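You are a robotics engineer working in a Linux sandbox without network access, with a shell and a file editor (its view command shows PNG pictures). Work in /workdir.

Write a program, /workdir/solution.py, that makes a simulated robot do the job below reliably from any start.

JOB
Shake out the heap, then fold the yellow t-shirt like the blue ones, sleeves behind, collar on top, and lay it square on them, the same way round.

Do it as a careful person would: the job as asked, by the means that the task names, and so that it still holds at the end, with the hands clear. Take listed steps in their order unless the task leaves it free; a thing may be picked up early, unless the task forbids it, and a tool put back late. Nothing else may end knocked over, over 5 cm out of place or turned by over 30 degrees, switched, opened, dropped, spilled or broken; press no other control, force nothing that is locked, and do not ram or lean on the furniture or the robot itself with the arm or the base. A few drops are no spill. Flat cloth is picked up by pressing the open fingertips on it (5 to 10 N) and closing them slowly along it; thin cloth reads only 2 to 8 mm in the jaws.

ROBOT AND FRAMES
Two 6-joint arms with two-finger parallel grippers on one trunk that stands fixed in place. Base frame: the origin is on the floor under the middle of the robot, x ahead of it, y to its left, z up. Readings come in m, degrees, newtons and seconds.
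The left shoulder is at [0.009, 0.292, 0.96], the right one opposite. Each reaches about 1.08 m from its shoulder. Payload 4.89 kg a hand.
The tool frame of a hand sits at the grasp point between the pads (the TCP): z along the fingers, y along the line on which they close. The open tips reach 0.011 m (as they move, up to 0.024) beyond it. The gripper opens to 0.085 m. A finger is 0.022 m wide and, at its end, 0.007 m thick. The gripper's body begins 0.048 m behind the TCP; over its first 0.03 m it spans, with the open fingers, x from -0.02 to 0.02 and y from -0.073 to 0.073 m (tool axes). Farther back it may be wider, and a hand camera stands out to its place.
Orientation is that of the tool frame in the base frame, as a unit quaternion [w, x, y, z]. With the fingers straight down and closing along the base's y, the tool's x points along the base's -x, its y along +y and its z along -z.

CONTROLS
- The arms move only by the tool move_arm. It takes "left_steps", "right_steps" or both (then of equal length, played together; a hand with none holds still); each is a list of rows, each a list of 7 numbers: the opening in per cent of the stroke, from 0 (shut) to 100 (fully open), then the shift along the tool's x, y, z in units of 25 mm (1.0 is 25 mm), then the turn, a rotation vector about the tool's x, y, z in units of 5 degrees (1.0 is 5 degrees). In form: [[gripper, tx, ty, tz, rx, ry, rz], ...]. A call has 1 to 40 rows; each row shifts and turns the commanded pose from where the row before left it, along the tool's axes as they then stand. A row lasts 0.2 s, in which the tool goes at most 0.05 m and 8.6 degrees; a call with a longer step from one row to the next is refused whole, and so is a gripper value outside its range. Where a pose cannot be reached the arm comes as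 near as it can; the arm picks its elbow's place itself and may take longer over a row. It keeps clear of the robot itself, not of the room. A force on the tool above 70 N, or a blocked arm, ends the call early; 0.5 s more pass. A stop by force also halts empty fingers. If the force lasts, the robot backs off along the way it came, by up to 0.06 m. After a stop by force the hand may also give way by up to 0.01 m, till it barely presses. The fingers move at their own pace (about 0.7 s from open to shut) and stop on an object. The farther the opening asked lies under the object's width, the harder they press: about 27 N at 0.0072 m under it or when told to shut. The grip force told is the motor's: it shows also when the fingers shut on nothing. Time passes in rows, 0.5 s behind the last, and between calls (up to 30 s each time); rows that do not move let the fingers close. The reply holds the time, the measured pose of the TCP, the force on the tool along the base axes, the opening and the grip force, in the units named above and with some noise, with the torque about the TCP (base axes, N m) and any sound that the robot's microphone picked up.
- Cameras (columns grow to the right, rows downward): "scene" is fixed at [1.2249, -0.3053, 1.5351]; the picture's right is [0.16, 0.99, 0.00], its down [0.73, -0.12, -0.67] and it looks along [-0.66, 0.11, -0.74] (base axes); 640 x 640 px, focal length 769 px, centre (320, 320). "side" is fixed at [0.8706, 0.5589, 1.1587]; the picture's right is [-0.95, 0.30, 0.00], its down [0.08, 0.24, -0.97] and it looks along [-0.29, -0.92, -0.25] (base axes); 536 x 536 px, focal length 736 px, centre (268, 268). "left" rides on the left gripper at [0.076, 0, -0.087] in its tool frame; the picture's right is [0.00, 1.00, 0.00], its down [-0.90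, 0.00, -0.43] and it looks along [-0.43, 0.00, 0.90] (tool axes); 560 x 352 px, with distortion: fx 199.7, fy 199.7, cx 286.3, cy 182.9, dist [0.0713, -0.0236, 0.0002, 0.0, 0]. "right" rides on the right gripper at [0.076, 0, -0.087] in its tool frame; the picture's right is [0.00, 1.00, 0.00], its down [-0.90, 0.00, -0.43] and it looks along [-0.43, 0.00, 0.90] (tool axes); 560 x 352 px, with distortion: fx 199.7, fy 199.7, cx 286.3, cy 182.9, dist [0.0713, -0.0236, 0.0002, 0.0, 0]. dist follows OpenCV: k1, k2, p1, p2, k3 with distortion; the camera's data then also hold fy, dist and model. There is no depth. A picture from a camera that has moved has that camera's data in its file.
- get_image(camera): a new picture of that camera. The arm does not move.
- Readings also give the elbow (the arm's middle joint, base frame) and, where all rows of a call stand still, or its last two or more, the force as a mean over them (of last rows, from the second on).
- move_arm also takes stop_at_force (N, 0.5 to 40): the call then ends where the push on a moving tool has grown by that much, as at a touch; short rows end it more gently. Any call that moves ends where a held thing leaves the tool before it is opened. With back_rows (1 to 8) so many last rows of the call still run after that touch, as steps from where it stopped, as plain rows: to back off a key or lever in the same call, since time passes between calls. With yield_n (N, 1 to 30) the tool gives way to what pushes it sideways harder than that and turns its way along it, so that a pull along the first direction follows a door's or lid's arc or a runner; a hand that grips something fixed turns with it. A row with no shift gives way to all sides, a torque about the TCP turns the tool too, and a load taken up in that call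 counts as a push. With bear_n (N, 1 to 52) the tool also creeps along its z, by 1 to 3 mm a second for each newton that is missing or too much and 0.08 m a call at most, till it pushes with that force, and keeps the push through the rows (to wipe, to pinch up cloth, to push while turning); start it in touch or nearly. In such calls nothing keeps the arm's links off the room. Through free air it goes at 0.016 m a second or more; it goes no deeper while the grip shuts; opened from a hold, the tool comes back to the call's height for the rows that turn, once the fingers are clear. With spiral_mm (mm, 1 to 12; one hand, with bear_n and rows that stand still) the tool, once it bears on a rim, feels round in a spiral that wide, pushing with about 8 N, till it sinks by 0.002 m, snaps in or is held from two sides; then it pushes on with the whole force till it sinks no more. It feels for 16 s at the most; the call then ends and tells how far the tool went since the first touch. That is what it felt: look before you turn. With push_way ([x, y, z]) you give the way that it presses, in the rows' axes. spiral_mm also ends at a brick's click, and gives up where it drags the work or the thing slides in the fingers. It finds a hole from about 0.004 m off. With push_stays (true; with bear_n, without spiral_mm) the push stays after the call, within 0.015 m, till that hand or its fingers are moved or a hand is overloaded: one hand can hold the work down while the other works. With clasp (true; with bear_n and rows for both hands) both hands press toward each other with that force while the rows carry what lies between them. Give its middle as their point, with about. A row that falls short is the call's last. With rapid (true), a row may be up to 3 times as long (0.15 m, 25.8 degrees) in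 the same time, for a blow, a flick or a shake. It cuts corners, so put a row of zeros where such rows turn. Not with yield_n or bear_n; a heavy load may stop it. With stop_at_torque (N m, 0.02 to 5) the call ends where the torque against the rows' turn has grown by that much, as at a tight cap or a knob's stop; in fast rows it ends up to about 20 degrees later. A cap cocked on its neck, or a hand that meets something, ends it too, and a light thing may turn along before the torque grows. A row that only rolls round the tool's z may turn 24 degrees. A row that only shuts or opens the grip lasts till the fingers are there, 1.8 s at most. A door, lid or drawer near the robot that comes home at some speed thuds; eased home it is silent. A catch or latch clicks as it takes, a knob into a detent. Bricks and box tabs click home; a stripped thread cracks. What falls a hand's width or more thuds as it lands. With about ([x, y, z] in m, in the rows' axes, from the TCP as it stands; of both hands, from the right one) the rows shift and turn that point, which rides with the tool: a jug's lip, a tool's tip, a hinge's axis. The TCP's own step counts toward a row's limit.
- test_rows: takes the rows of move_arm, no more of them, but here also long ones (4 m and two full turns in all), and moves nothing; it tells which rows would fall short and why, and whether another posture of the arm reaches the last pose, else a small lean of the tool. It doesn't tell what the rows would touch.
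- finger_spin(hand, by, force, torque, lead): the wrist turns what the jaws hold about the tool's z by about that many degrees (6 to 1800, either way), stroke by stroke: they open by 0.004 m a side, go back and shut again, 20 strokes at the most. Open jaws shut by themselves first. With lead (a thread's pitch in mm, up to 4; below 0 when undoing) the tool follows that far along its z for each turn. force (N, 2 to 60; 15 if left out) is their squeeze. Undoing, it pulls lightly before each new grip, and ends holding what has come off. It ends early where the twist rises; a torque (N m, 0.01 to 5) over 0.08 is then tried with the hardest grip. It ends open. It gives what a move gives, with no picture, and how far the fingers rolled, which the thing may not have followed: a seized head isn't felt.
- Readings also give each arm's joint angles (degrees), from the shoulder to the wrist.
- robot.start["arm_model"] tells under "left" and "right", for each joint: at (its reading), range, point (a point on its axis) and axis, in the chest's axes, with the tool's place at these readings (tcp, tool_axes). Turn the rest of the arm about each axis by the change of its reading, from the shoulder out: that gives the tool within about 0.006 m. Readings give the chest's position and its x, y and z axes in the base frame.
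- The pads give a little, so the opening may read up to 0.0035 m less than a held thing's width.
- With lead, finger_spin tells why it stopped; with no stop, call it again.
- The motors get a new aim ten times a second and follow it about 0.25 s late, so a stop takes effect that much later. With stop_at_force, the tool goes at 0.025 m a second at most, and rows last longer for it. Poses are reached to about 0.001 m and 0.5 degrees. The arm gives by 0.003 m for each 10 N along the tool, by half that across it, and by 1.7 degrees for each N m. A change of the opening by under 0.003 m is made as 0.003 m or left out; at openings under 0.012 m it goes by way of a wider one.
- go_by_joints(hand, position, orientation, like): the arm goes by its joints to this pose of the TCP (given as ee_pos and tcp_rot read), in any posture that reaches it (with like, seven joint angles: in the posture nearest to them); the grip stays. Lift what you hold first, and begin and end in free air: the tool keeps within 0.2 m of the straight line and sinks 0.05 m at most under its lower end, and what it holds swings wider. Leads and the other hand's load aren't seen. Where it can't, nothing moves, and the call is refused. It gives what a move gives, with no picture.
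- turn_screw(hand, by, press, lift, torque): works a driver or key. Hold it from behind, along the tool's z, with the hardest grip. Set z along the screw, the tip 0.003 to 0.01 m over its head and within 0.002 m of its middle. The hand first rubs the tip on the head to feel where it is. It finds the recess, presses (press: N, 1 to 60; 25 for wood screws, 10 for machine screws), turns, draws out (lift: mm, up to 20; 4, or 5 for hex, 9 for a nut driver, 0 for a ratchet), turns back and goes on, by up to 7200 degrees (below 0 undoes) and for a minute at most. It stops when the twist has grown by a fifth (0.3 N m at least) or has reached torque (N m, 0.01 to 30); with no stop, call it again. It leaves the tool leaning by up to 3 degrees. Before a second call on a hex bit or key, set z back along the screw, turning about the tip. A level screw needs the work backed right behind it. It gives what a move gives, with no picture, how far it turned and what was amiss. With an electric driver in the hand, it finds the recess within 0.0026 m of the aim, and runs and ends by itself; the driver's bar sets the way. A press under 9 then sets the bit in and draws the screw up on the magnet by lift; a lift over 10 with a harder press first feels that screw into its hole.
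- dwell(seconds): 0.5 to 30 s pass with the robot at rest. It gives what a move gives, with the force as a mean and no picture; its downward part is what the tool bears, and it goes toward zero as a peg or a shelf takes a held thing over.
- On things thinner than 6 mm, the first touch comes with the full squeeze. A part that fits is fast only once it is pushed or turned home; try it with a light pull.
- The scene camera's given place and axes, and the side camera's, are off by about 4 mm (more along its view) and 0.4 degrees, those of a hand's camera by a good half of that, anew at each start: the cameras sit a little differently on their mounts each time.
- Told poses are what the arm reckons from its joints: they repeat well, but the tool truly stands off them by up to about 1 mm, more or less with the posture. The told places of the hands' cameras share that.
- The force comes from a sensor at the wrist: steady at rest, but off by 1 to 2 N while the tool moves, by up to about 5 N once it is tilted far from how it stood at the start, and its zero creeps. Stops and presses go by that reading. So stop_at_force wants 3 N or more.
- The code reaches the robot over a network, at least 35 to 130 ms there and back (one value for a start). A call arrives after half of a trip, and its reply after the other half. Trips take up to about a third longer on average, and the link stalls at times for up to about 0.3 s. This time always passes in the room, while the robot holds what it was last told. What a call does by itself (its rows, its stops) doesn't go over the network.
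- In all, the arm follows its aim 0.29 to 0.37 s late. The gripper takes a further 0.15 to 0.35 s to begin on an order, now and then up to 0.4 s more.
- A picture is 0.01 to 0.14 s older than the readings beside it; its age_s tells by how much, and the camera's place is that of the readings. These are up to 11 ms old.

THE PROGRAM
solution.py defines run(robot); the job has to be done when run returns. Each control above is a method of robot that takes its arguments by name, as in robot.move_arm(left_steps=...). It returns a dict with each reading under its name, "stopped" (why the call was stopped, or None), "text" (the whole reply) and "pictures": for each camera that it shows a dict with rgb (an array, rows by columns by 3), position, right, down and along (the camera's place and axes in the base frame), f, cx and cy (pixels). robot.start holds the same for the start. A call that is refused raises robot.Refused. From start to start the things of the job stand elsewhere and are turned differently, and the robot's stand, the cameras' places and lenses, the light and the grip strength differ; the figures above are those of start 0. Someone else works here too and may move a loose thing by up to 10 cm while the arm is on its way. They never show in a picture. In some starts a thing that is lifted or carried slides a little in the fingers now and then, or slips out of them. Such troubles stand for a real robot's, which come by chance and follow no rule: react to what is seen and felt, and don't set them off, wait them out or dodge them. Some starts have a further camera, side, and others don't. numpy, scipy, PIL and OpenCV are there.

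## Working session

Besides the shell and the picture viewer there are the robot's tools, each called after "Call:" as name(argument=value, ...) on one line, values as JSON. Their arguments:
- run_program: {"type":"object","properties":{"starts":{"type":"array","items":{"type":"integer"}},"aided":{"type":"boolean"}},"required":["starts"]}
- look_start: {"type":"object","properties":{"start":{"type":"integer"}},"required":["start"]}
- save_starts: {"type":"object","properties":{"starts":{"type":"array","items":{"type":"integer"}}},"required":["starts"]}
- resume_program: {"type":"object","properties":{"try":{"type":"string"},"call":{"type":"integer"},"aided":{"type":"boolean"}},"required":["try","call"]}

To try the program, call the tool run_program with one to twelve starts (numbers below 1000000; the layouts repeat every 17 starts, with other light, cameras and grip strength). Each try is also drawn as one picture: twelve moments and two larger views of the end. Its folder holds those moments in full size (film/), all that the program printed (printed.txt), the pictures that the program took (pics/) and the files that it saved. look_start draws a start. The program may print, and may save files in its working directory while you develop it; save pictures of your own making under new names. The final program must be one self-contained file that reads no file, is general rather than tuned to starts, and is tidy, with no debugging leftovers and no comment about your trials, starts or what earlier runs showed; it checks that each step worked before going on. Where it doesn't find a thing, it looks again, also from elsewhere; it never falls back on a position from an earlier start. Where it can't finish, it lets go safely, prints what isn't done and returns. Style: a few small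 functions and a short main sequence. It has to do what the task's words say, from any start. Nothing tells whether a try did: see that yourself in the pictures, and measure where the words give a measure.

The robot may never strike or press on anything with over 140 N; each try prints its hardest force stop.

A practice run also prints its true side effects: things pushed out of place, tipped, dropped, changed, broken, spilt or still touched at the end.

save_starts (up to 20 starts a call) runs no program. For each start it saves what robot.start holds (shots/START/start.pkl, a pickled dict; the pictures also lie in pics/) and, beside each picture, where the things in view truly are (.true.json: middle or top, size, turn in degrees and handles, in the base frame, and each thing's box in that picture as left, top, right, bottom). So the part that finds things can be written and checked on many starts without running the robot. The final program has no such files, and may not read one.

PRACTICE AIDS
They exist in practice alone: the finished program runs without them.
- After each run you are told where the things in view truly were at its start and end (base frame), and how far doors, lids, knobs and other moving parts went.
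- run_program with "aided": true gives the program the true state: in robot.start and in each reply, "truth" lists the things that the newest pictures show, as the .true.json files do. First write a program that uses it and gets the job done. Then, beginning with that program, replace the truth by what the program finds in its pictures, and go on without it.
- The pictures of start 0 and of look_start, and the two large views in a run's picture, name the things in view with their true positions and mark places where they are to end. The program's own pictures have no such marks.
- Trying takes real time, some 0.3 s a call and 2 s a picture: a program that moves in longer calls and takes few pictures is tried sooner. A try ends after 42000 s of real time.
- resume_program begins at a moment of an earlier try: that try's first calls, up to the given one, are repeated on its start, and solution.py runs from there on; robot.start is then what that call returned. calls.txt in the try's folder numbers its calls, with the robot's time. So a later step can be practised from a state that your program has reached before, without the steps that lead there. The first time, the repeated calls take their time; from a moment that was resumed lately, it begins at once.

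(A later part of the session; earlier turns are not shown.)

```bash
cd /workdir/dev; cat fin/d.py
```

```text
# ---------------------------------------------------------------------------------------------------- finding things

MIDDLE = np.array([0.55, 0.0])  # of what the arms reach; a search begins here


def see_shirt(arms, place, eye=0.56, height=0.003):
    """The whole shirt, seen from above."""
    for eye in (eye, 0.56, 0.62):
        hand = "left" if place[1] > -0.05 else "right"
        shirt = footprint(look(arms, place, **{hand: above(place - (0.08 * eye, 0), eye)}), height)
        if shirt and shirt["whole"]:
            return shirt
        place = shirt["middle"] - (0.03, 0) if shirt else place
    raise Trouble("the yellow shirt is not to be seen")


def see_heap(arms, place):
    """What lies flat on the table round the heap, seen from two sides."""
    eyes = dict(left=above(place + (-0.08, 0.13), 0.33), right=above(place + (-0.03, -0.15), 0.33))
    return footprint(look(arms, place, **eyes)) or see_shirt(arms, place, height=0.008)


def find_pile(arms, place):
    """Look at the blue shirts from straight above, and tell the arms of them."""
    for eye in (0.42, 0.42, 0.5, 0.58, 0.5):
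        pictures = look(arms, place, right=above(place - (0.02, 0), eye))
        pile = pile_in(pictures)
        if pile and np.linalg.norm(pile["middle"] - place) < 0.025:
            half = np.array([pile["length"], pile["width"]]) / 2
            arms.blocks["pile"] = (pile["middle"], pile["along"], half, TABLE + PILE_HEIGHT + 0.016)
            return pile
        place = bluest(pictures, place)
    raise Trouble("the blue shirts are not to be seen")


def survey(arms):
    """The pile, and where the shirt lies. Tells the arms that a wall may stand right behind the shirt."""
    pictures = look(arms, MIDDLE + (0.05, -0.05), left=above(MIDDLE + (0, 0.3), 0.58),
                    right=above(MIDDLE - (0, 0.15), 0.58))
    far_left = MIDDLE + (0, 0.6)
    shirt = footprint(pictures, 0.02) or footprint(look(arms, far_left, left=above(far_left, 0.58)), 0.02)
    if not shirt:
        raise Trouble("the yellow shirt is not to be seen")
    pile = find_pile(arms, bluest(pictures, MIDDLE))
    shirt = see_shirt(arms, shirt["middle"], height=0.02)
    wall = max(0.87, GRID[shirt["mask"]][:, 0].max())
    arms.blocks["wall"] = (np.array([wall + 0.5, 0]), AHEAD, np.array([0.5, 2]), TABLE + 0.18)
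    return pile, shirt["middle"]


def lane_beside(pile):
    """The y of the line to the left of the pile on which the spread shirt, sleeves near and hem far, has room."""
    x, y = pile["outline"].T
    least = np.max(y + np.where(x < 0.52, 0.22, 0.172))
    return max(0.2, least + np.interp(least, (0.4, 0.55), (0.04, 0)))


# ---------------------------------------------------------------------------------------------------- shaking out

CUFF_SPAN = 0.39  # a little less than the shirt measures between its held cuffs
HEAPED, SPREAD = 0.055, 0.1  # the shirt covers less than the first area in a heap, more than the second when open
SIDES = dict(near=(135, -135), left=(135, 30), right=(-30, -135))  # the directions in which a side's corners lie


def corners_to_lift(arms, shirt, pile, side):
    """A left and a right corner within reach and off the pile: those of this side, or else those farthest apart."""
    corners = [c for c in corners_of(shirt["mask"]) if beside(pile, corner_spot(c)["at"]) > 0.015]
    pairs = [(a, b) for a in corners for b in corners
             if a["at"][1] > b["at"][1] and np.linalg.norm(a["at"] - b["at"]) > 0.1]

    def merit(pair):
        a, b = (corner["at"] for corner in pair)
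        apart = np.linalg.norm(a - b)
        outermost = np.sum(toward(np.array(SIDES[side])) * [a, b]) + min(apart, 0.2) if side else apart
        return outermost + 0.02 * sum(corner["likeness"] for corner in pair)

    for pair in sorted(pairs, key=merit, reverse=True)[:12]:
        if pinch_poses(arms, dict(zip(HANDS, map(corner_spot, pair)))):
            return pair
    raise Trouble("no two corners of the shirt are within reach")


def shake_out(arms, place, pile, side):
    """Lift the heap, or this side of the shirt, by two corners, shake it and trail it down toward the robot."""
    shirt = see_shirt(arms, place, height=0.008) if side else see_heap(arms, place)
    pair, lane = corners_to_lift(arms, shirt, pile, side), lane_beside(pile)
    pinch(arms, dict(shirt, heaped=True), dict(zip(HANDS, map(corner_spot, pair))))
    hang = abreast(0.6, lane, 0.44, min(CUFF_SPAN, arms.span() + (0 if side else 0.1)), **UPRIGHT)
    for hand, corner, to_other in zip(HANDS, pair, (-90, 90)):
        hang[hand]["yaw"] = np.clip(arms.pose[hand]["yaw"] + wrap(to_other - heading(corner["inward"])), -90, 110)
    arms.move({h: dict(at=arms.at(h) + (0.25 * (0.6 - arms.at(h)[0]), 0, 0.28)) for h in HANDS}, hang)
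    span = stretch(arms, CUFF_SPAN) if area(shirt["mask"]) < SPREAD else arms.span()
    high, low = (dict(abreast(0.6, lane, height, span), rigid=True) for height in (0.44, 0.33))
    arms.move(low, low, high, high, low, low, high, high, rapid=True)
    arms.move(abreast(0.67, lane, 0.31, span, **UPRIGHT), abreast(0.365, lane, 0.025, span, **UPRIGHT))
    release(arms, HANDS, opening=0.045)
    return np.array([0.48, lane])


def lay_out(arms, shirt, hem, lane):
    """Lift the shirt by the corners of its hem till it hangs free and trail it out flat, away from the robot."""
    ends = hem["corners"]
    pinch(arms, shirt, {hand: dict(edge_spot(end + 0.015 * unit(other - end), hem["along"], play=50), yaw=yaw)
                        for hand, end, other, yaw in zip(HANDS, ends, ends[::-1], (-90, -100))})
    span, yaws = arms.span(), {h: arms.pose[h]["yaw"] + wrap(90 - heading(ends[0] - ends[1])) for h in HANDS}
    limits = {turn: min(0.79, farthest(arms, lane, dict(yaws, right=yaws["right"] + turn)))
              for turn in (0, -10, -20, -30, 10)}
    turn = max(limits, key=lambda turn: limits[turn] - 0.0012 * abs(turn))
    limit, yaws["right"] = limits[turn], yaws["right"] + turn
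    end = min(0.755, limit - 0.01)
    hang = {h: dict(p, yaw=yaws[h]) for h, p in abreast(max(0.27, end - 0.44), lane, 0.47, span, **UPRIGHT).items()}
    arms.move(abreast(max(0.4, arms.between()[0] - 0.08), lane, 0.25, span, **UPRIGHT), hang)
    arms.move(shifted(arms, (0, 0), -0.05, rows=2), abreast(end - 0.06, lane, 0.035, span, **UPRIGHT))
    arms.move(dict(abreast(end, lane, 0.009, span, **UPRIGHT), step=0.03))
    release(arms, HANDS, AHEAD, wipe=min(0.02, limit - end - 0.008))
    return np.array([end - 0.2, lane])


def side_to_lift(shirt, hem, lane, sides):
    """None for a heap, the side across from the hem if the shirt lies on its face, and else the next of the sides."""
    if area(shirt["mask"]) < HEAPED and abs(shirt["middle"][1] - lane) > 0.1:
        return None
    return "near" if hem and not shirt["prints"] else next(sides)


def spread(arms, place, pile):
    """Shake the shirt out till its hem shows, and lay it flat on its face; gives its place and width."""
    lane, lay_outs_left, sides = lane_beside(pile), 0, itertools.cycle(("near", "left", "right", "left"))
    for _ in range(9):
        shirt = see_shirt(arms, place)
        hem, place = find_hem(shirt), shirt["middle"]
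        if hem and lies_flat(shirt, hem):
            return place, hem["width"]
        try:
            if hem and lay_outs_left:
                place, lay_outs_left = lay_out(arms, shirt, hem, lane), lay_outs_left - 1
            else:
                place, lay_outs_left = shake_out(arms, place, pile, side_to_lift(shirt, hem, lane, sides)), 2
        except Missed:
            let_go(arms)
    raise Trouble("the shirt would not lie flat")


# ---------------------------------------------------------------------------------------------------- folding

LEFT, RIGHT = 1, -1
HEM_MARK, SLEEVE_MARK, TOP_MARK = 0.022, 0.3, 0.38  # distances from the hem at which the sides are taken
SLEEVE_TUCK = {RIGHT: 0.0, LEFT: 0.006}  # how far inside the pile's width the sides are folded
HEM_TUCK = {RIGHT: 0.012, LEFT: 0.022}  # more at the hem, so that it ends hidden under the shoulders
NEAREST = 0.34  # nearer than this, both hands abreast meet the robot
ROLL = 0.055  # height at which the collar is drawn over the shirt
DRAWN_BY_LIFT = ((0.01, 0.036, 0.069, 0.11, 0.21), (0.04, 0.1, 0.15, 0.2, 0.3))  # hem's travel, and collar's lift


def fold_in(arms, place, pile, side, mark, guide):
    """Turn in this side's edge at mark from the hem, if the shirt is wider there than the pile.

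    It is measured from a straight side edge: guide holds how far that runs, and how far left of the middle it lies.
    """
    shirt = see_shirt(arms, place)
    mask = shirt["mask"]
    corner, along = side_edge(mask, guide["left"] * left_of(AHEAD), np.linspace(0.04, guide["length"], 7))
    out, hem = -side * left_of(along), corner + guide["left"] * left_of(along)
    hem += (0.1 - extent(mask, hem + 0.1 * along, -along)) * along
    cells = GRID[mask] - hem
    root = hem + max(mark, cells[np.argmax(cells @ (out - along))] @ along + 0.02) * along
    reach, line = extent(mask, root, out), pile["width"] / 2
    if reach < line + (0.012 if mark == HEM_MARK else 0.02):
        return
    while beside(pile, root + reach * out) < 0.046 and reach > line + 0.05:
        reach -= CELL
    tuck, height, arch = (HEM_TUCK[side], 0.013, 0.4) if mark == HEM_MARK else (SLEEVE_TUCK[side], 0.02, 0.58)
    line -= tuck
    target = min(2 * line - reach, 0.4 * reach + 0.6 * line - 0.054)
    turn_over(arms, shirt, root + reach * out, hem + mark * along + target * out, -out, height, arch)


def fold_sides(arms, place, pile, width):
    """Turn each sleeve onto the back, then the hem's corner on its side, then whatever still stands out."""
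    left_seam, right_fold = dict(length=0.2, left=width / 2), dict(length=0.34, left=-pile["width"] / 2)
    for side, guide in ((RIGHT, left_seam), (LEFT, right_fold)):
        retried(fold_in, arms, place, pile, side, SLEEVE_MARK, left_seam)
        for mark in (HEM_MARK, TOP_MARK, SLEEVE_MARK, HEM_MARK):
            retried(fold_in, arms, place, pile, side, mark, guide)


def slide_ahead(arms, place):
    """If the collar lies too near the robot for both hands, draw the shirt ahead under the left hand's fingertips."""
    band = band_of(see_shirt(arms, place)["mask"])
    way = band["along"]
    short = NEAREST + 0.035 - (band["middle"] - band["length"] / 2 * way)[0]
    if short > 0.04:
        spot = dict(at=band["middle"] + (band["length"] / 2 - 0.05) * way, way=left_of(way), slide=0, play=0, tilt=0,
                    height=0, opening=STROKE)
        start = hover(arms, dict(left=spot), 0.08)["left"]["at"]
        arms.move(dict(left=dict(at=start), step=0.03, rigid=True))
        arms.move(dict(left={}, rows=5, rigid=True),
                  dict(left=dict(at=start + flat(short * way)), step=0.015, rigid=True), bear_n=4)
        arms.move(dict(left=dict(at=arms.at("left") + 0.08 * UP), rigid=True))


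def take_end(arms, shirt, band, bite, aside, height):
    """Pinch the near end of the band with both hands, to either side of its middle; gives that middle."""
    mask, way = shirt["mask"], band["along"]
    near_end = band["middle"] - (band["length"] / 2 - 0.04) * way
    middle, _, widths = middle_line(mask, near_end, way, (0, 0.02, 0.04, 0.06))
    aside = np.clip(widths.min() / 2 - 0.016, 0.058, aside)
    lines = [middle + side * aside * left_of(way) for side in (LEFT, RIGHT)]
    reach = [extent(mask, line, -way) for line in lines]
    pinch(arms, shirt, {h: dict(edge_spot(line - max(reach) * way, way, bite + np.ptp(reach), height, 40, 6), yaw=yaw)
                        for h, line, yaw in zip(HANDS, lines, (-90, 90))})
    return arms.between() + (middle - arms.between()) @ left_of(way) * left_of(way)


def side_ends(picture, origin, way, out):
    """Where the edge that faces out ends at the hem, and where it ends at the fold if that is in view."""
    mask, _, seen = shirt_in(picture, 0.007)
    u, v = ((GRID[mask] - origin) @ np.c_[way, out]).T
    u, v = (values[(np.abs(u) < 0.3) & (np.abs(v - 0.09) < 0.05)] for values in (u, v))
    if area(u > 0) < 0.0002:
        raise Missed("the hem is not where it should be")
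    rim, ends = u[v > v.max() - 0.04], []
    for sign in (1, -1):
        edge = v[sign * u > np.max(sign * rim) - 0.04].max()
        ends.append(origin + sign * np.max(sign * u[v > edge - 0.025]) * way + edge * out)
    corner, fold = ends
    return corner, fold if all(seen[cell_of(fold - 0.01 * way - inside * out)] for inside in (0, 0.025)) else None


def lower_half(arms, way):
    """The middle of the hem, and how far the fold's right end leads its left, seen from the hands on the collar."""
    corners, folds = zip(*(side_ends(arms.picture(hand), arms.between(), way, side * left_of(way))
                           for hand, side in zip(HANDS, (LEFT, RIGHT))))
    if abs((corners[1] - corners[0]) @ way) > 0.06:
        raise Missed("the hem is not where it should be")
    lead = 0 if any(fold is None for fold in folds) else (folds[1] - folds[0]) @ way
    return np.mean(corners, 0), np.clip(lead, -0.015, 0.015)


def collar_over(grips, point, height):
    """A stop that holds the collar's middle over the point; grips are the hands' places on it."""
    return dict({h: dict(at=above(point + grip, height), **UPRIGHT) for h, grip in grips.items()}, step=0.03)


def fold_top(arms, place):
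    """Draw the hem within reach and roll the upper half over the lower, low so that the sleeves stay in."""
    shirt = see_shirt(arms, place)
    band = band_of(shirt["mask"])
    if band["length"] < 0.39 or np.abs(band["widths"] - 0.172).max() > 0.04:
        raise Trouble("the sides are not folded in evenly")
    way, hem = band["along"], band["middle"] + band["length"] / 2 * band["along"]
    collar = take_end(arms, shirt, band, 0.04, 0.07, 0.003)
    grips = {h: arms.at(h)[:2] - collar for h in HANDS}

    limit = farthest(arms, hem[1], {h: arms.pose[h]["yaw"] for h in HANDS}) - 0.035
    excess = max(0, hem[0] - limit + 0.01)
    pull = np.clip(collar[0] - NEAREST, 0, excess)
    turn, slack, hem = collar - pull * way, max(excess - pull, 0.04), hem - excess * way

    def rolling(point, least):
        return collar_over(grips, point, max(least, np.interp((point - turn) @ way, (0, slack - 0.01), (slack, ROLL))))

    lifts = (0.04, np.interp(excess - pull, *DRAWN_BY_LIFT), slack)
    arms.move(*(collar_over(grips, turn, lift) for lift in lifts), rolling(turn + 0.03 * way, ROLL))
    for to_go, height in ((0.17, ROLL), (0.1, 0.095), (0.04, 0.09)):
        arms.move(rolling(hem - to_go * way, height))
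        hem, lead = lower_half(arms, way)
        grips.update({h: grips[h] + side * 0.4 * lead * way for h, side in zip(HANDS, (LEFT, RIGHT))})

    end = hem - (0.008 + max(0, hem[0] - limit - 0.015)) * way
    arms.move(collar_over(grips, end - 0.01 * way, ROLL), collar_over(grips, end, 0.018))
    release(arms, HANDS, way, wipe=0.02 - max(0, end[0] - limit), opening=0.022)
    return end - 0.07 * way


# ---------------------------------------------------------------------------------------------------- stacking

NEAT = 0.025  # how far the folded shirt's edges and size may be off the pile's


def over_pile(pile, grips, ahead, height, **rest):
    """A stop that holds the packet's fold square over the pile, this far from its middle toward its collar."""
    return dict({h: dict(at=above(pile["middle"] + frame(pile["along"]) @ (at + (ahead, 0)), PILE_HEIGHT + height),
                         yaw=yaw + heading(pile["along"]), **UPRIGHT) for h, (at, yaw) in grips.items()}, **rest)


def stack(arms, place, pile):
    """Lift the packet by its fold and trail it onto the pile, from the pile's collar to its fold; gives the pile."""
    shirt = see_shirt(arms, place, 0.45, 0.012)
    band = band_of(shirt["mask"])
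    if not shirt["prints"] or band["length"] > 0.28 or band["width"] > 0.24:
        raise Trouble("the top is not folded over as it should be")
    way, half, hang = band["along"], band["length"] / 2, band["length"] - 0.025
    take_end(arms, shirt, band, 0.034, 0.064, 0.006)
    fold = band["middle"] + (arms.between() - band["middle"]) @ way * way
    grips = {h: ((arms.at(h)[:2] - fold) @ frame(way), arms.pose[h]["yaw"] - heading(way)) for h in HANDS}

    arms.move(shifted(arms, 0.08 * way, 0.14), shifted(arms, 0.1 * way, hang + 0.08),
              over_pile(pile, grips, half + 0.05, hang + 0.035))
    now = pile_in([arms.picture(hand) for hand in HANDS])
    if now and np.linalg.norm(now["middle"] - pile["middle"]) > 0.025:
        pile = dict(now, along=np.sign(now["along"] @ pile["along"]) * now["along"])
        arms.move(over_pile(pile, grips, half + 0.05, hang + 0.035))

    end = 0.037 - half
    trail = ((half + 0.05, hang - 0.015), (half - 0.04, hang - 0.025), (end + 0.03, 0.05))
    arms.move(*(over_pile(pile, grips, ahead, height, step=0.03) for ahead, height in trail),
              over_pile(pile, grips, end, 0.018, step=0.02))
    release(arms, HANDS, -pile["along"], wipe=0.015, opening=0.03)
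    return pile


def report(arms, pile):
    """Look at the shirt on the pile and say whether it lies as it should."""
    pictures = look(arms, pile["middle"], right=above(pile["middle"] - (0.03, 0), 0.42))
    shirt = footprint(pictures, PILE_HEIGHT + 0.016)
    if not shirt or not shirt["prints"]:
        raise Trouble("the shirt does not lie face up on the pile")
    box = box_of(shirt["mask"], pile["along"])
    shift = np.abs((box["middle"] - pile["middle"]) @ frame(pile["along"]))
    misfit = np.abs([box["length"] - pile["length"], box["width"] - pile["width"]])
    edges, size = np.max(shift + misfit / 2), misfit.max()
    print("Done:" if max(edges, size) <= NEAT else "Not done neatly:", "the shirt lies folded on the pile,",
          f"its edges within {100 * edges:.1f} cm and its size within {100 * size:.1f} cm of the pile's.")


# ---------------------------------------------------------------------------------------------------- the job

def do_job(arms, pile, place):
    place, width = spread(arms, place, pile)
    fold_sides(arms, place, pile, width)
    slide_ahead(arms, place)
    place = retried(fold_top, arms, place)
    pile = retried(stack, arms, place, find_pile(arms, pile["middle"]))
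    report(arms, pile)


def run(robot):
    arms, pile = Arms(robot), None
    for _ in range(2):
        try:
            pile, place = (pile, np.array([MIDDLE[0], lane_beside(pile)])) if pile else survey(arms)
            do_job(arms, pile, place)
            return
        except (Trouble, robot.Refused) as trouble:
            print(f"A step failed: {trouble}.")
            let_go(arms)
    print("Not done: the yellow shirt does not lie folded on the blue ones.")
```

```bash
cd /workdir/dev; cat seq.py; cat ends.py; ls ../runs | tail -40
```

```text
import sys,glob,os,json,subprocess
# seq.py out run lo hi cols : all high views between these call numbers
out,run,lo,hi,cols=sys.argv[1],sys.argv[2],int(sys.argv[3]),int(sys.argv[4]),sys.argv[5]
fs=sorted(glob.glob(f'/workdir/runs/{run}/pics/*.png'))
P=[(int(os.path.basename(f)[:3]),os.path.basename(f)[4:-4],json.load(open(f[:-3]+'json'))['position']) for f in fs]
keep=[p[0] for p in P if lo<=p[0]<=hi and p[1] in('left','right') and p[2][2]>1.15]
print([(p[0],p[1][0],[round(v,2) for v in p[2]]) for p in P if lo<=p[0]<=hi])
subprocess.run(['python','/workdir/dev/sheet.py',out,cols,os.environ.get('SZ','300'),f"{run}:"+",".join(f"{k}@0.745@0.27" for k in keep)])
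import sys,glob,os,re,subprocess
# ends.py out run...  : strip, packet, final top view, final scene for each run
out=sys.argv[1]; items=[]
for run in sys.argv[2:]:
    fs=sorted(glob.glob(f'/workdir/runs/{run}/pics/*.png')); import json
    P=[(int(os.path.basename(f)[:3]),os.path.basename(f)[4:-4],json.load(open(f[:-3]+'json'))['position'][2]) for f in fs]
    high=[p[0] for p in P if p[1]=='left' and p[2]>1.25 and p[0]>0]
    mid=[p[0] for p in P if p[1]=='left' and 1.17<p[2]<1.21 and p[0]>high[-1]]
    last=[p[0] for p in P if p[1]=='right'][-1]
    items.append(f"{run}:{high[-1]}@0.745@0.26,{mid[-1] if mid else high[-1]}@0.755,{last}@0.797,-1")
subprocess.run(['python','/workdir/dev/sheet.py',out,'4',os.environ.get('SZ','380')]+items)
025_start638400
025_start651719
025_start736547
025_start950097
026_start131352
026_start149718
026_start265774
026_start372941
026_start485613
026_start576856
026_start587219
026_start637067
026_start686619
026_start709408
026_start738052
026_start975124
027_start122387
027_start16807
027_start206133
027_start360981
027_start445970
027_start454137
027_start518709
027_start698831
027_start731648
027_start884704
027_start899551
027_start90365
028_start14125
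028_start182762
028_start200858
028_start210867
028_start293516
028_start32680
028_start397324
028_start405341
028_start416456
028_start733139
028_start789043
028_start924495
```

```bash
cd /workdir/dev; cat sheet.py; for r in 182762 210867 789043; do echo == $r; cat ../runs/028_start$r/printed.txt; ls ../runs/028_start$r/pics/*.png | xargs -n1 basename | tr '\n' ' '; done
```

```text
import sys,glob,os,numpy as np,cv2
from util import *
# usage: sheet.py out cols size item...   item = run:idx[@z[@R]] (top view for hand cams with @z, else raw picture)
out,cols,size=sys.argv[1],int(sys.argv[2]),int(sys.argv[3]); ims=[]
for a in sys.argv[4:]:
    run,_,sels=a.partition(':')
    fs=sorted(glob.glob(f'/workdir/runs/{run}/pics/*.png'))
    for sel in sels.split(','):
        sel,*zr=sel.split('@'); k=int(sel)
        f=fs[k] if k<0 else [f for f in fs if int(os.path.basename(f)[:3])==k][0]
        p=load(f)
        if zr:
            z=float(zr[0]); R=float(zr[1]) if len(zr)>1 else 0.16
            big=top(p,z,0.1,1.1,-0.5,1.1,0.004).astype(float); m=((np.minimum(big[...,0],big[...,1])-big[...,2])/(big.max(-1)+12)>0.25)&(big[...,0]>big[...,1])
            n,lab,st,cen=cv2.connectedComponentsWithStats(m.astype(np.uint8)); c=p['position'][:2]
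            if n>1:
                i=1+np.argmax(st[1:,4]); x,y,w,h=st[i,:4]; c=np.array([1.1-(y+h/2)*0.004,1.1-(x+w/2)*0.004])
            box=(c[0]-R,c[0]+R,c[1]-R,c[1]+R); res=2*R/size
            im=grid(top(p,z,*box,res),*box,res)[:size,:size]
        else:
            im=p['rgb']; h,w=im.shape[:2]; 
            if w>h: im=im[:,(w-h)//2:(w+h)//2]
            im=cv2.resize(im,(size,size),interpolation=cv2.INTER_AREA if h>size else cv2.INTER_CUBIC)
        im=np.ascontiguousarray(im); cv2.putText(im,f'{run} {os.path.basename(f)[:-4]}',(30,im.shape[0]-6),0,0.45,(0,0,255),1); ims.append(im)
montage(ims,cols,out)
== 182762
Not done neatly: the shirt lies folded on the pile, its edges within 2.2 cm and its size within 3.2 cm of the pile's.
000_left.png 000_right.png 000_scene.png 000_side.png 002_left.png 003_right.png 006_right.png 009_left.png 011_left.png 014_left.png 015_right.png 017_left.png 018_right.png 034_left.png 037_left.png 038_right.png 051_left.png 053_left.png 055_left.png 063_left.png 066_left.png 068_left.png 076_left.png 078_left.png 080_left.png 082_left.png 084_left.png 087_left.png 095_left.png 098_left.png 105_left.png 107_left.png 109_left.png 111_left.png 113_left.png 116_left.png 123_left.png 125_left.png 126_right.png 134_left.png 135_right.png 137_left.png 138_right.png 140_left.png 141_right.png 146_right.png 148_left.png 150_left.png 151_right.png 157_left.png 158_right.png 164_right.png == 210867
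A step failed: stopped in row 6 (left hand): the held thing left the tool; the commanded pose is now the measured one.
A step failed: the cloth lies out of reach.
Not done: the yellow shirt does not lie folded on the blue ones.
000_left.png 000_right.png 000_scene.png 000_side.png 002_left.png 003_right.png 006_right.png 008_left.png 011_left.png 013_left.png 014_right.png 017_left.png 018_right.png 033_left.png 035_left.png 036_right.png 051_left.png 053_left.png 055_left.png 058_left.png 065_left.png 068_left.png 070_left.png 078_left.png 080_left.png 082_left.png 084_left.png 087_left.png 089_left.png 091_left.png 093_left.png 096_left.png 103_left.png 106_left.png 113_left.png 115_left.png 117_left.png 119_left.png 121_left.png 124_left.png 126_left.png 128_left.png 135_left.png 138_left.png 139_right.png 148_left.png 151_left.png 153_left.png 154_right.png 167_left.png 169_left.png 172_left.png 173_right.png 185_left.png 187_left.png 190_left.png 191_right.png 204_left.png 207_left.png 209_left.png 210_right.png 223_left.png 225_left.png 227_left.png 228_right.png 240_left.png == 789043
Done: the shirt lies folded on the pile, its edges within 0.8 cm and its size within 1.6 cm of the pile's.
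000_left.png 000_right.png 000_scene.png 000_side.png 002_left.png 003_right.png 006_right.png 008_left.png 011_left.png 013_left.png 014_right.png 017_left.png 018_right.png 033_left.png 035_left.png 036_right.png 050_left.png 053_left.png 055_left.png 057_left.png 065_left.png 068_left.png 070_left.png 078_left.png 080_left.png 082_left.png 084_left.png 086_left.png 089_left.png 091_left.png 093_left.png 095_left.png 103_left.png 105_left.png 113_left.png 115_left.png 117_left.png 119_left.png 121_left.png 123_left.png 126_left.png 127_right.png 134_left.png 135_right.png 137_left.png 138_right.png 140_left.png 141_right.png 146_right.png 148_left.png 151_left.png 152_right.png 158_left.png 159_right.png 165_right.png 
```

```bash
cd /workdir/dev; SZ=300 python seq.py /tmp/q2.png 028_start182762 0 200 5
```

```text
[(0, 'l', [0.44, 0.3, 1.2]), (0, 'r', [0.47, -0.13, 1.17]), (0, 's', [0.89, 0.59, 1.45]), (0, 's', [0.14, 0.6, 1.13]), (2, 'l', [0.55, 0.3, 1.32]), (3, 'r', [0.55, -0.15, 1.32]), (6, 'r', [0.5, 0.23, 1.16]), (9, 'l', [0.67, 0.09, 1.3]), (11, 'l', [0.68, 0.09, 1.3]), (14, 'l', [0.64, 0.22, 1.07]), (15, 'r', [0.69, -0.06, 1.07]), (17, 'l', [0.58, 0.19, 0.99]), (18, 'r', [0.78, 0.1, 0.99]), (34, 'l', [0.44, 0.55, 1.3]), (37, 'l', [0.61, 0.8, 0.93]), (38, 'r', [0.62, 0.46, 0.96]), (51, 'l', [0.45, 0.55, 1.3]), (53, 'l', [0.47, 0.55, 1.3]), (55, 'l', [0.35, 0.36, 0.92]), (63, 'l', [0.47, 0.54, 1.3]), (66, 'l', [0.44, 0.58, 1.3]), (68, 'l', [0.59, 0.41, 0.93]), (76, 'l', [0.47, 0.55, 1.3]), (78, 'l', [0.44, 0.59, 1.3]), (80, 'l', [0.47, 0.55, 1.3]), (82, 'l', [0.47, 0.55, 1.3]), (84, 'l', [0.47, 0.55, 1.3]), (87, 'l', [0.35, 0.76, 0.93]), (95, 'l', [0.47, 0.54, 1.3]), (98, 'l', [0.6, 0.69, 0.93]), (105, 'l', [0.47, 0.55, 1.3]), (107, 'l', [0.44, 0.55, 1.3]), (109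, 'l', [0.47, 0.55, 1.3]), (111, 'l', [0.47, 0.55, 1.3]), (113, 'l', [0.44, 0.55, 1.3]), (116, 'l', [0.47, 0.55, 1.3]), (123, 'l', [0.47, 0.55, 1.3]), (125, 'l', [0.39, 0.7, 0.93]), (126, 'r', [0.4, 0.38, 0.91]), (134, 'l', [0.42, 0.7, 0.92]), (135, 'r', [0.43, 0.39, 0.89]), (137, 'l', [0.5, 0.69, 0.94]), (138, 'r', [0.48, 0.37, 0.92]), (140, 'l', [0.56, 0.68, 0.94]), (141, 'r', [0.54, 0.36, 0.9]), (146, 'r', [0.5, 0.24, 1.16]), (148, 'l', [0.46, 0.55, 1.19]), (150, 'l', [0.43, 0.68, 0.93]), (151, 'r', [0.45, 0.37, 0.91]), (157, 'l', [0.62, 0.42, 1.12]), (158, 'r', [0.7, 0.15, 1.11]), (164, 'r', [0.48, 0.24, 1.16])]
```

```bash
cd /workdir/dev; python sheet.py /tmp/a.png 4 420 028_start182762:53@0.745@0.3,63@0.745@0.3,84@0.745@0.3,95@0.745@0.3,105@0.745@0.26,113@0.745@0.26,123@0.745@0.26,148@0.755 ; python sheet.py /tmp/b.png 4 420 028_start210867:55@0.745@0.3,65@0.745@0.3,78@0.745@0.3,93@0.745@0.3,103@0.745@0.26,113@0.745@0.26,126@0.745@0.26,135@0.745@0.26
```

```text
(no output)
```

View /tmp/a.png

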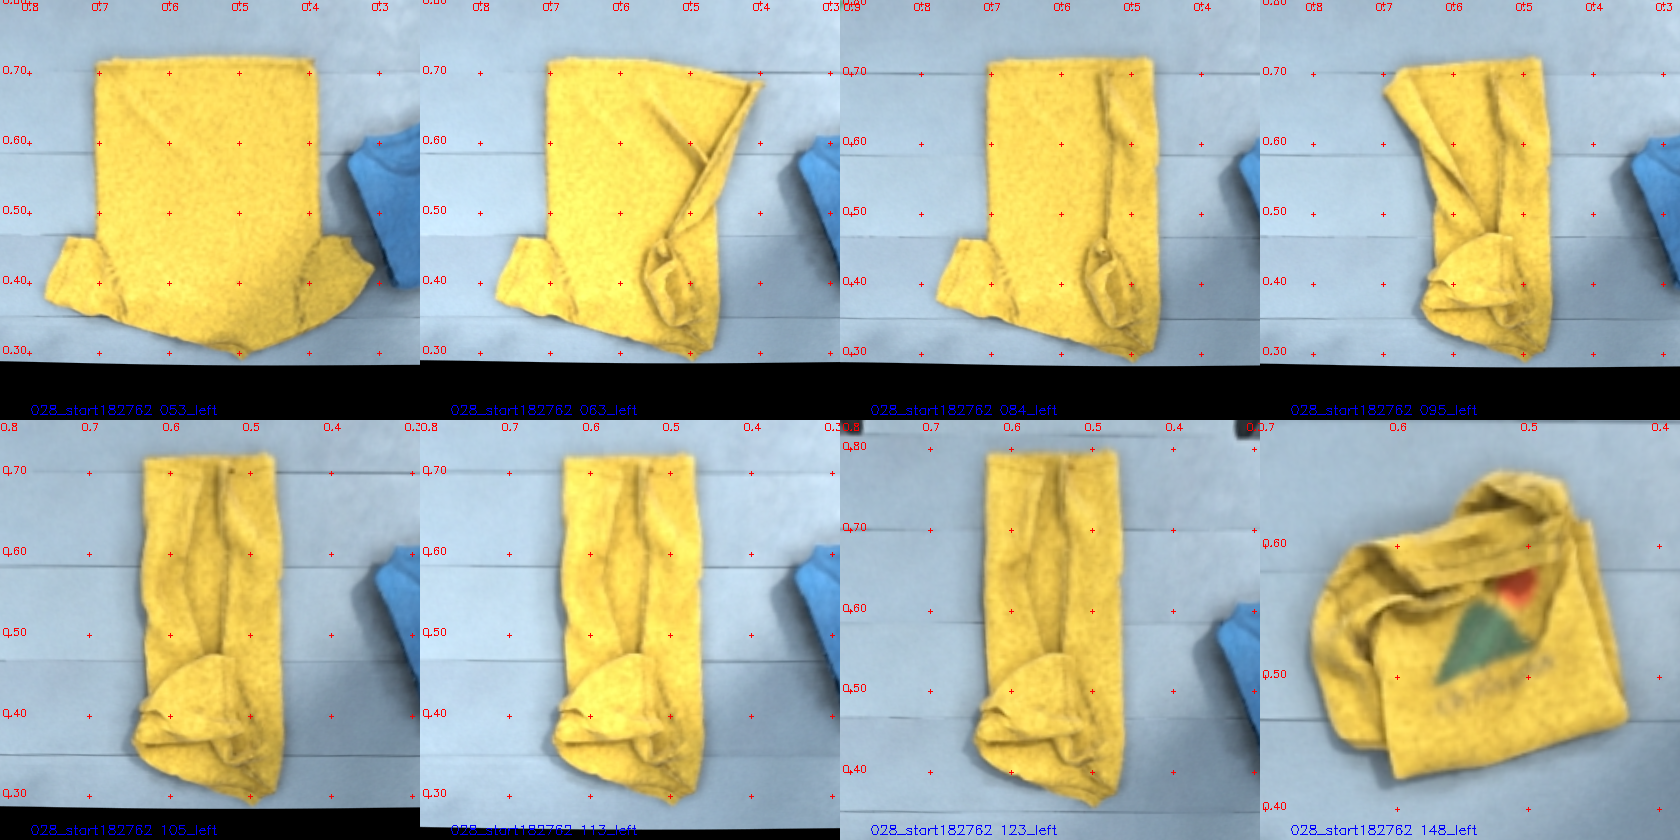

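View /tmp/b.png

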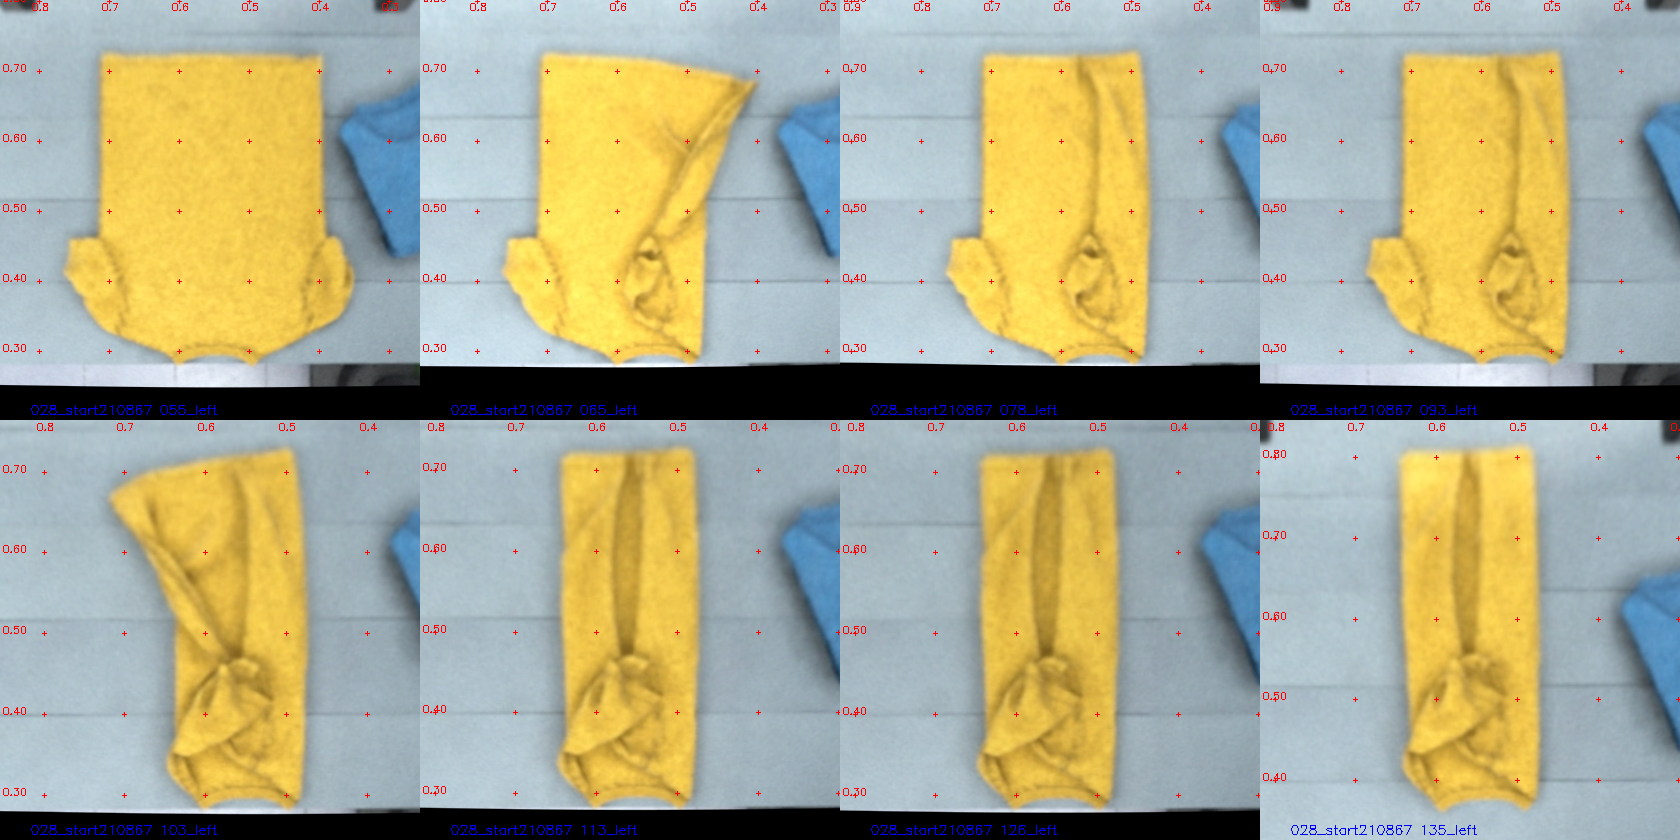

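```bash
cd /workdir/dev; cat flats.py; cat util.py | head -60; sed -n 105,130p ../runs/028_start210867/calls.txt | cut -c1-200; ls ../runs/028_start210867 ../runs/028_start210867/film
```

```text
import sys,glob,os,json,subprocess,re
# flats.py out run... : the flat shirt before the first flap
out=sys.argv[1]; items=[]
for run in sys.argv[2:]:
    fs=sorted(glob.glob(f'/workdir/runs/{run}/pics/*.png'))
    P=[(int(os.path.basename(f)[:3]),os.path.basename(f)[4:-4],json.load(open(f[:-3]+'json'))['position'][2]) for f in fs]
    high=[p[0] for p in P if p[1]=='left' and p[2]>1.25 and p[0]>0]
    k=[b for a,b in zip(high,high[1:]) if b-a==2]
    items.append(f"{run}:{k[0] if k else high[-1]}@0.745@0.27")
subprocess.run(['python','/workdir/dev/sheet.py',out,os.environ.get('N','4'),os.environ.get('SZ','420')]+items)
import numpy as np, cv2, json, pickle
from PIL import Image
def project(pic, P):
    P=np.asarray(P,float); d=P-np.asarray(pic['position'])
    x=d@np.asarray(pic['right']); y=d@np.asarray(pic['down']); z=d@np.asarray(pic['along'])
    zz=np.maximum(z,1e-3); a=x/zz; b=y/zz
    ok=z>0.02
    if 'dist' in pic:
        k1,k2,p1,p2,k3=pic['dist']; r2=a*a+b*b
        ok&=r2<3.0
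        g=1+k1*r2+k2*r2**2+k3*r2**3
        a,b=a*g+2*p1*a*b+p2*(r2+2*a*a), b*g+p1*(r2+2*b*b)+2*p2*a*b
    u=pic['f']*a+pic['cx']; v=pic.get('fy',pic['f'])*b+pic['cy']
    return np.where(ok,u,-1e4),np.where(ok,v,-1e4)
def top(pic,z=0.74,x0=0.1,x1=1.15,y0=-0.6,y1=1.2,res=0.002):
    # image: up = +x, left = +y
    xs=np.arange(x1,x0,-res); ys=np.arange(y1,y0,-res)
    X,Y=np.meshgrid(xs,ys,indexing='ij')
    u,v=project(pic,np.stack([X,Y,np.full_like(X,z)],-1))
    return cv2.remap(pic['rgb'],u.astype(np.float32),v.astype(np.float32),cv2.INTER_LINEAR)
def grid(im,x0=0.1,x1=1.15,y0=-0.6,y1=1.2,res=0.002,step=0.1):
    im=im.copy()
    for x in np.arange(np.ceil(x0/step)*step,x1,step):
        r=int(round((x1-x)/res)); 
        cv2.putText(im,f'{x:.2f}',(2,r),0,0.35,(255,0,0),1)
        for y in np.arange(np.ceil(y0/step)*step,y1,step):
            c=int(round((y1-y)/res)); cv2.drawMarker(im,(c,r),(255,0,0),cv2.MARKER_CROSS,5,1)
    for y in np.arange(np.ceil(y0/step)*step,y1,step):
        c=int(round((y1-y)/res)); cv2.putText(im,f'{y:.1f}',(c-8,10),0,0.35,(255,0,0),1)
    return im
def load(path):
    p=json.load(open(path.replace('.png','.json')))
    p={k:(np.array(v) if isinstance(v,list) else v) for k,v in p.items()}
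    p['rgb']=np.array(Image.open(path).convert('RGB')); return p
def montage(ims,cols,path,scale=1):
    h=max(i.shape[0] for i in ims); w=max(i.shape[1] for i in ims)
    rows=(len(ims)+cols-1)//cols
    M=np.zeros((rows*h,cols*w,3),np.uint8)
    for k,i in enumerate(ims):
        if i.ndim==2: i=np.dstack([i]*3)
        M[k//cols*h:k//cols*h+i.shape[0],k%cols*w:k%cols*w+i.shape[1]]=i
    if scale!=1: M=cv2.resize(M,None,fx=scale,fy=scale,interpolation=cv2.INTER_AREA if scale<1 else cv2.INTER_CUBIC)
    Image.fromarray(M).save(path)
105 159.5 s get_image
106 162.2 s move_arm
107 163.5 s move_arm
108 166.4 s move_arm
109 167.5 s move_arm
110 170.5 s move_arm
111 170.6 s get_image
112 176.4 s move_arm
113 176.6 s get_image
114 176.8 s get_image
115 179.3 s move_arm
116 181.7 s move_arm
117 184.9 s move_arm
118 188.0 s move_arm
119 190.3 s move_arm
120 193.2 s move_arm
121 197.9 s move_arm
122 198.0 s get_image
123 199.3 s move_arm
124 199.4 s get_image
125 205.1 s move_arm
126 205.2 s get_image
127 205.5 s get_image
128 207.3 s move_arm
129 209.9 s move_arm
130 212.9 s move_arm
../runs/028_start210867:
calls.txt
film
film.png
pics
printed.txt
solution.py

../runs/028_start210867/film:
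00_0s.png
01_21s.png
02_50s.png
03_70s.png
04_94s.png
05_113s.png
06_141s.png
07_166s.png
08_210s.png
09_252s.png
10_318s.png
11_369s.png
```

```bash
cd /workdir/dev; python - <<'E'
import cv2,numpy as np
r='/workdir/runs/028_start210867/pics/'
a=[cv2.resize(cv2.imread(r+f),None,fx=1.4,fy=1.4,interpolation=cv2.INTER_CUBIC) for f in ('138_left.png','139_right.png','148_left.png','135_left.png')]
cv2.imwrite('/tmp/c.png',np.vstack([np.hstack(a[:2]),np.hstack(a[2:])]))
E
```

```text
(no output)
```

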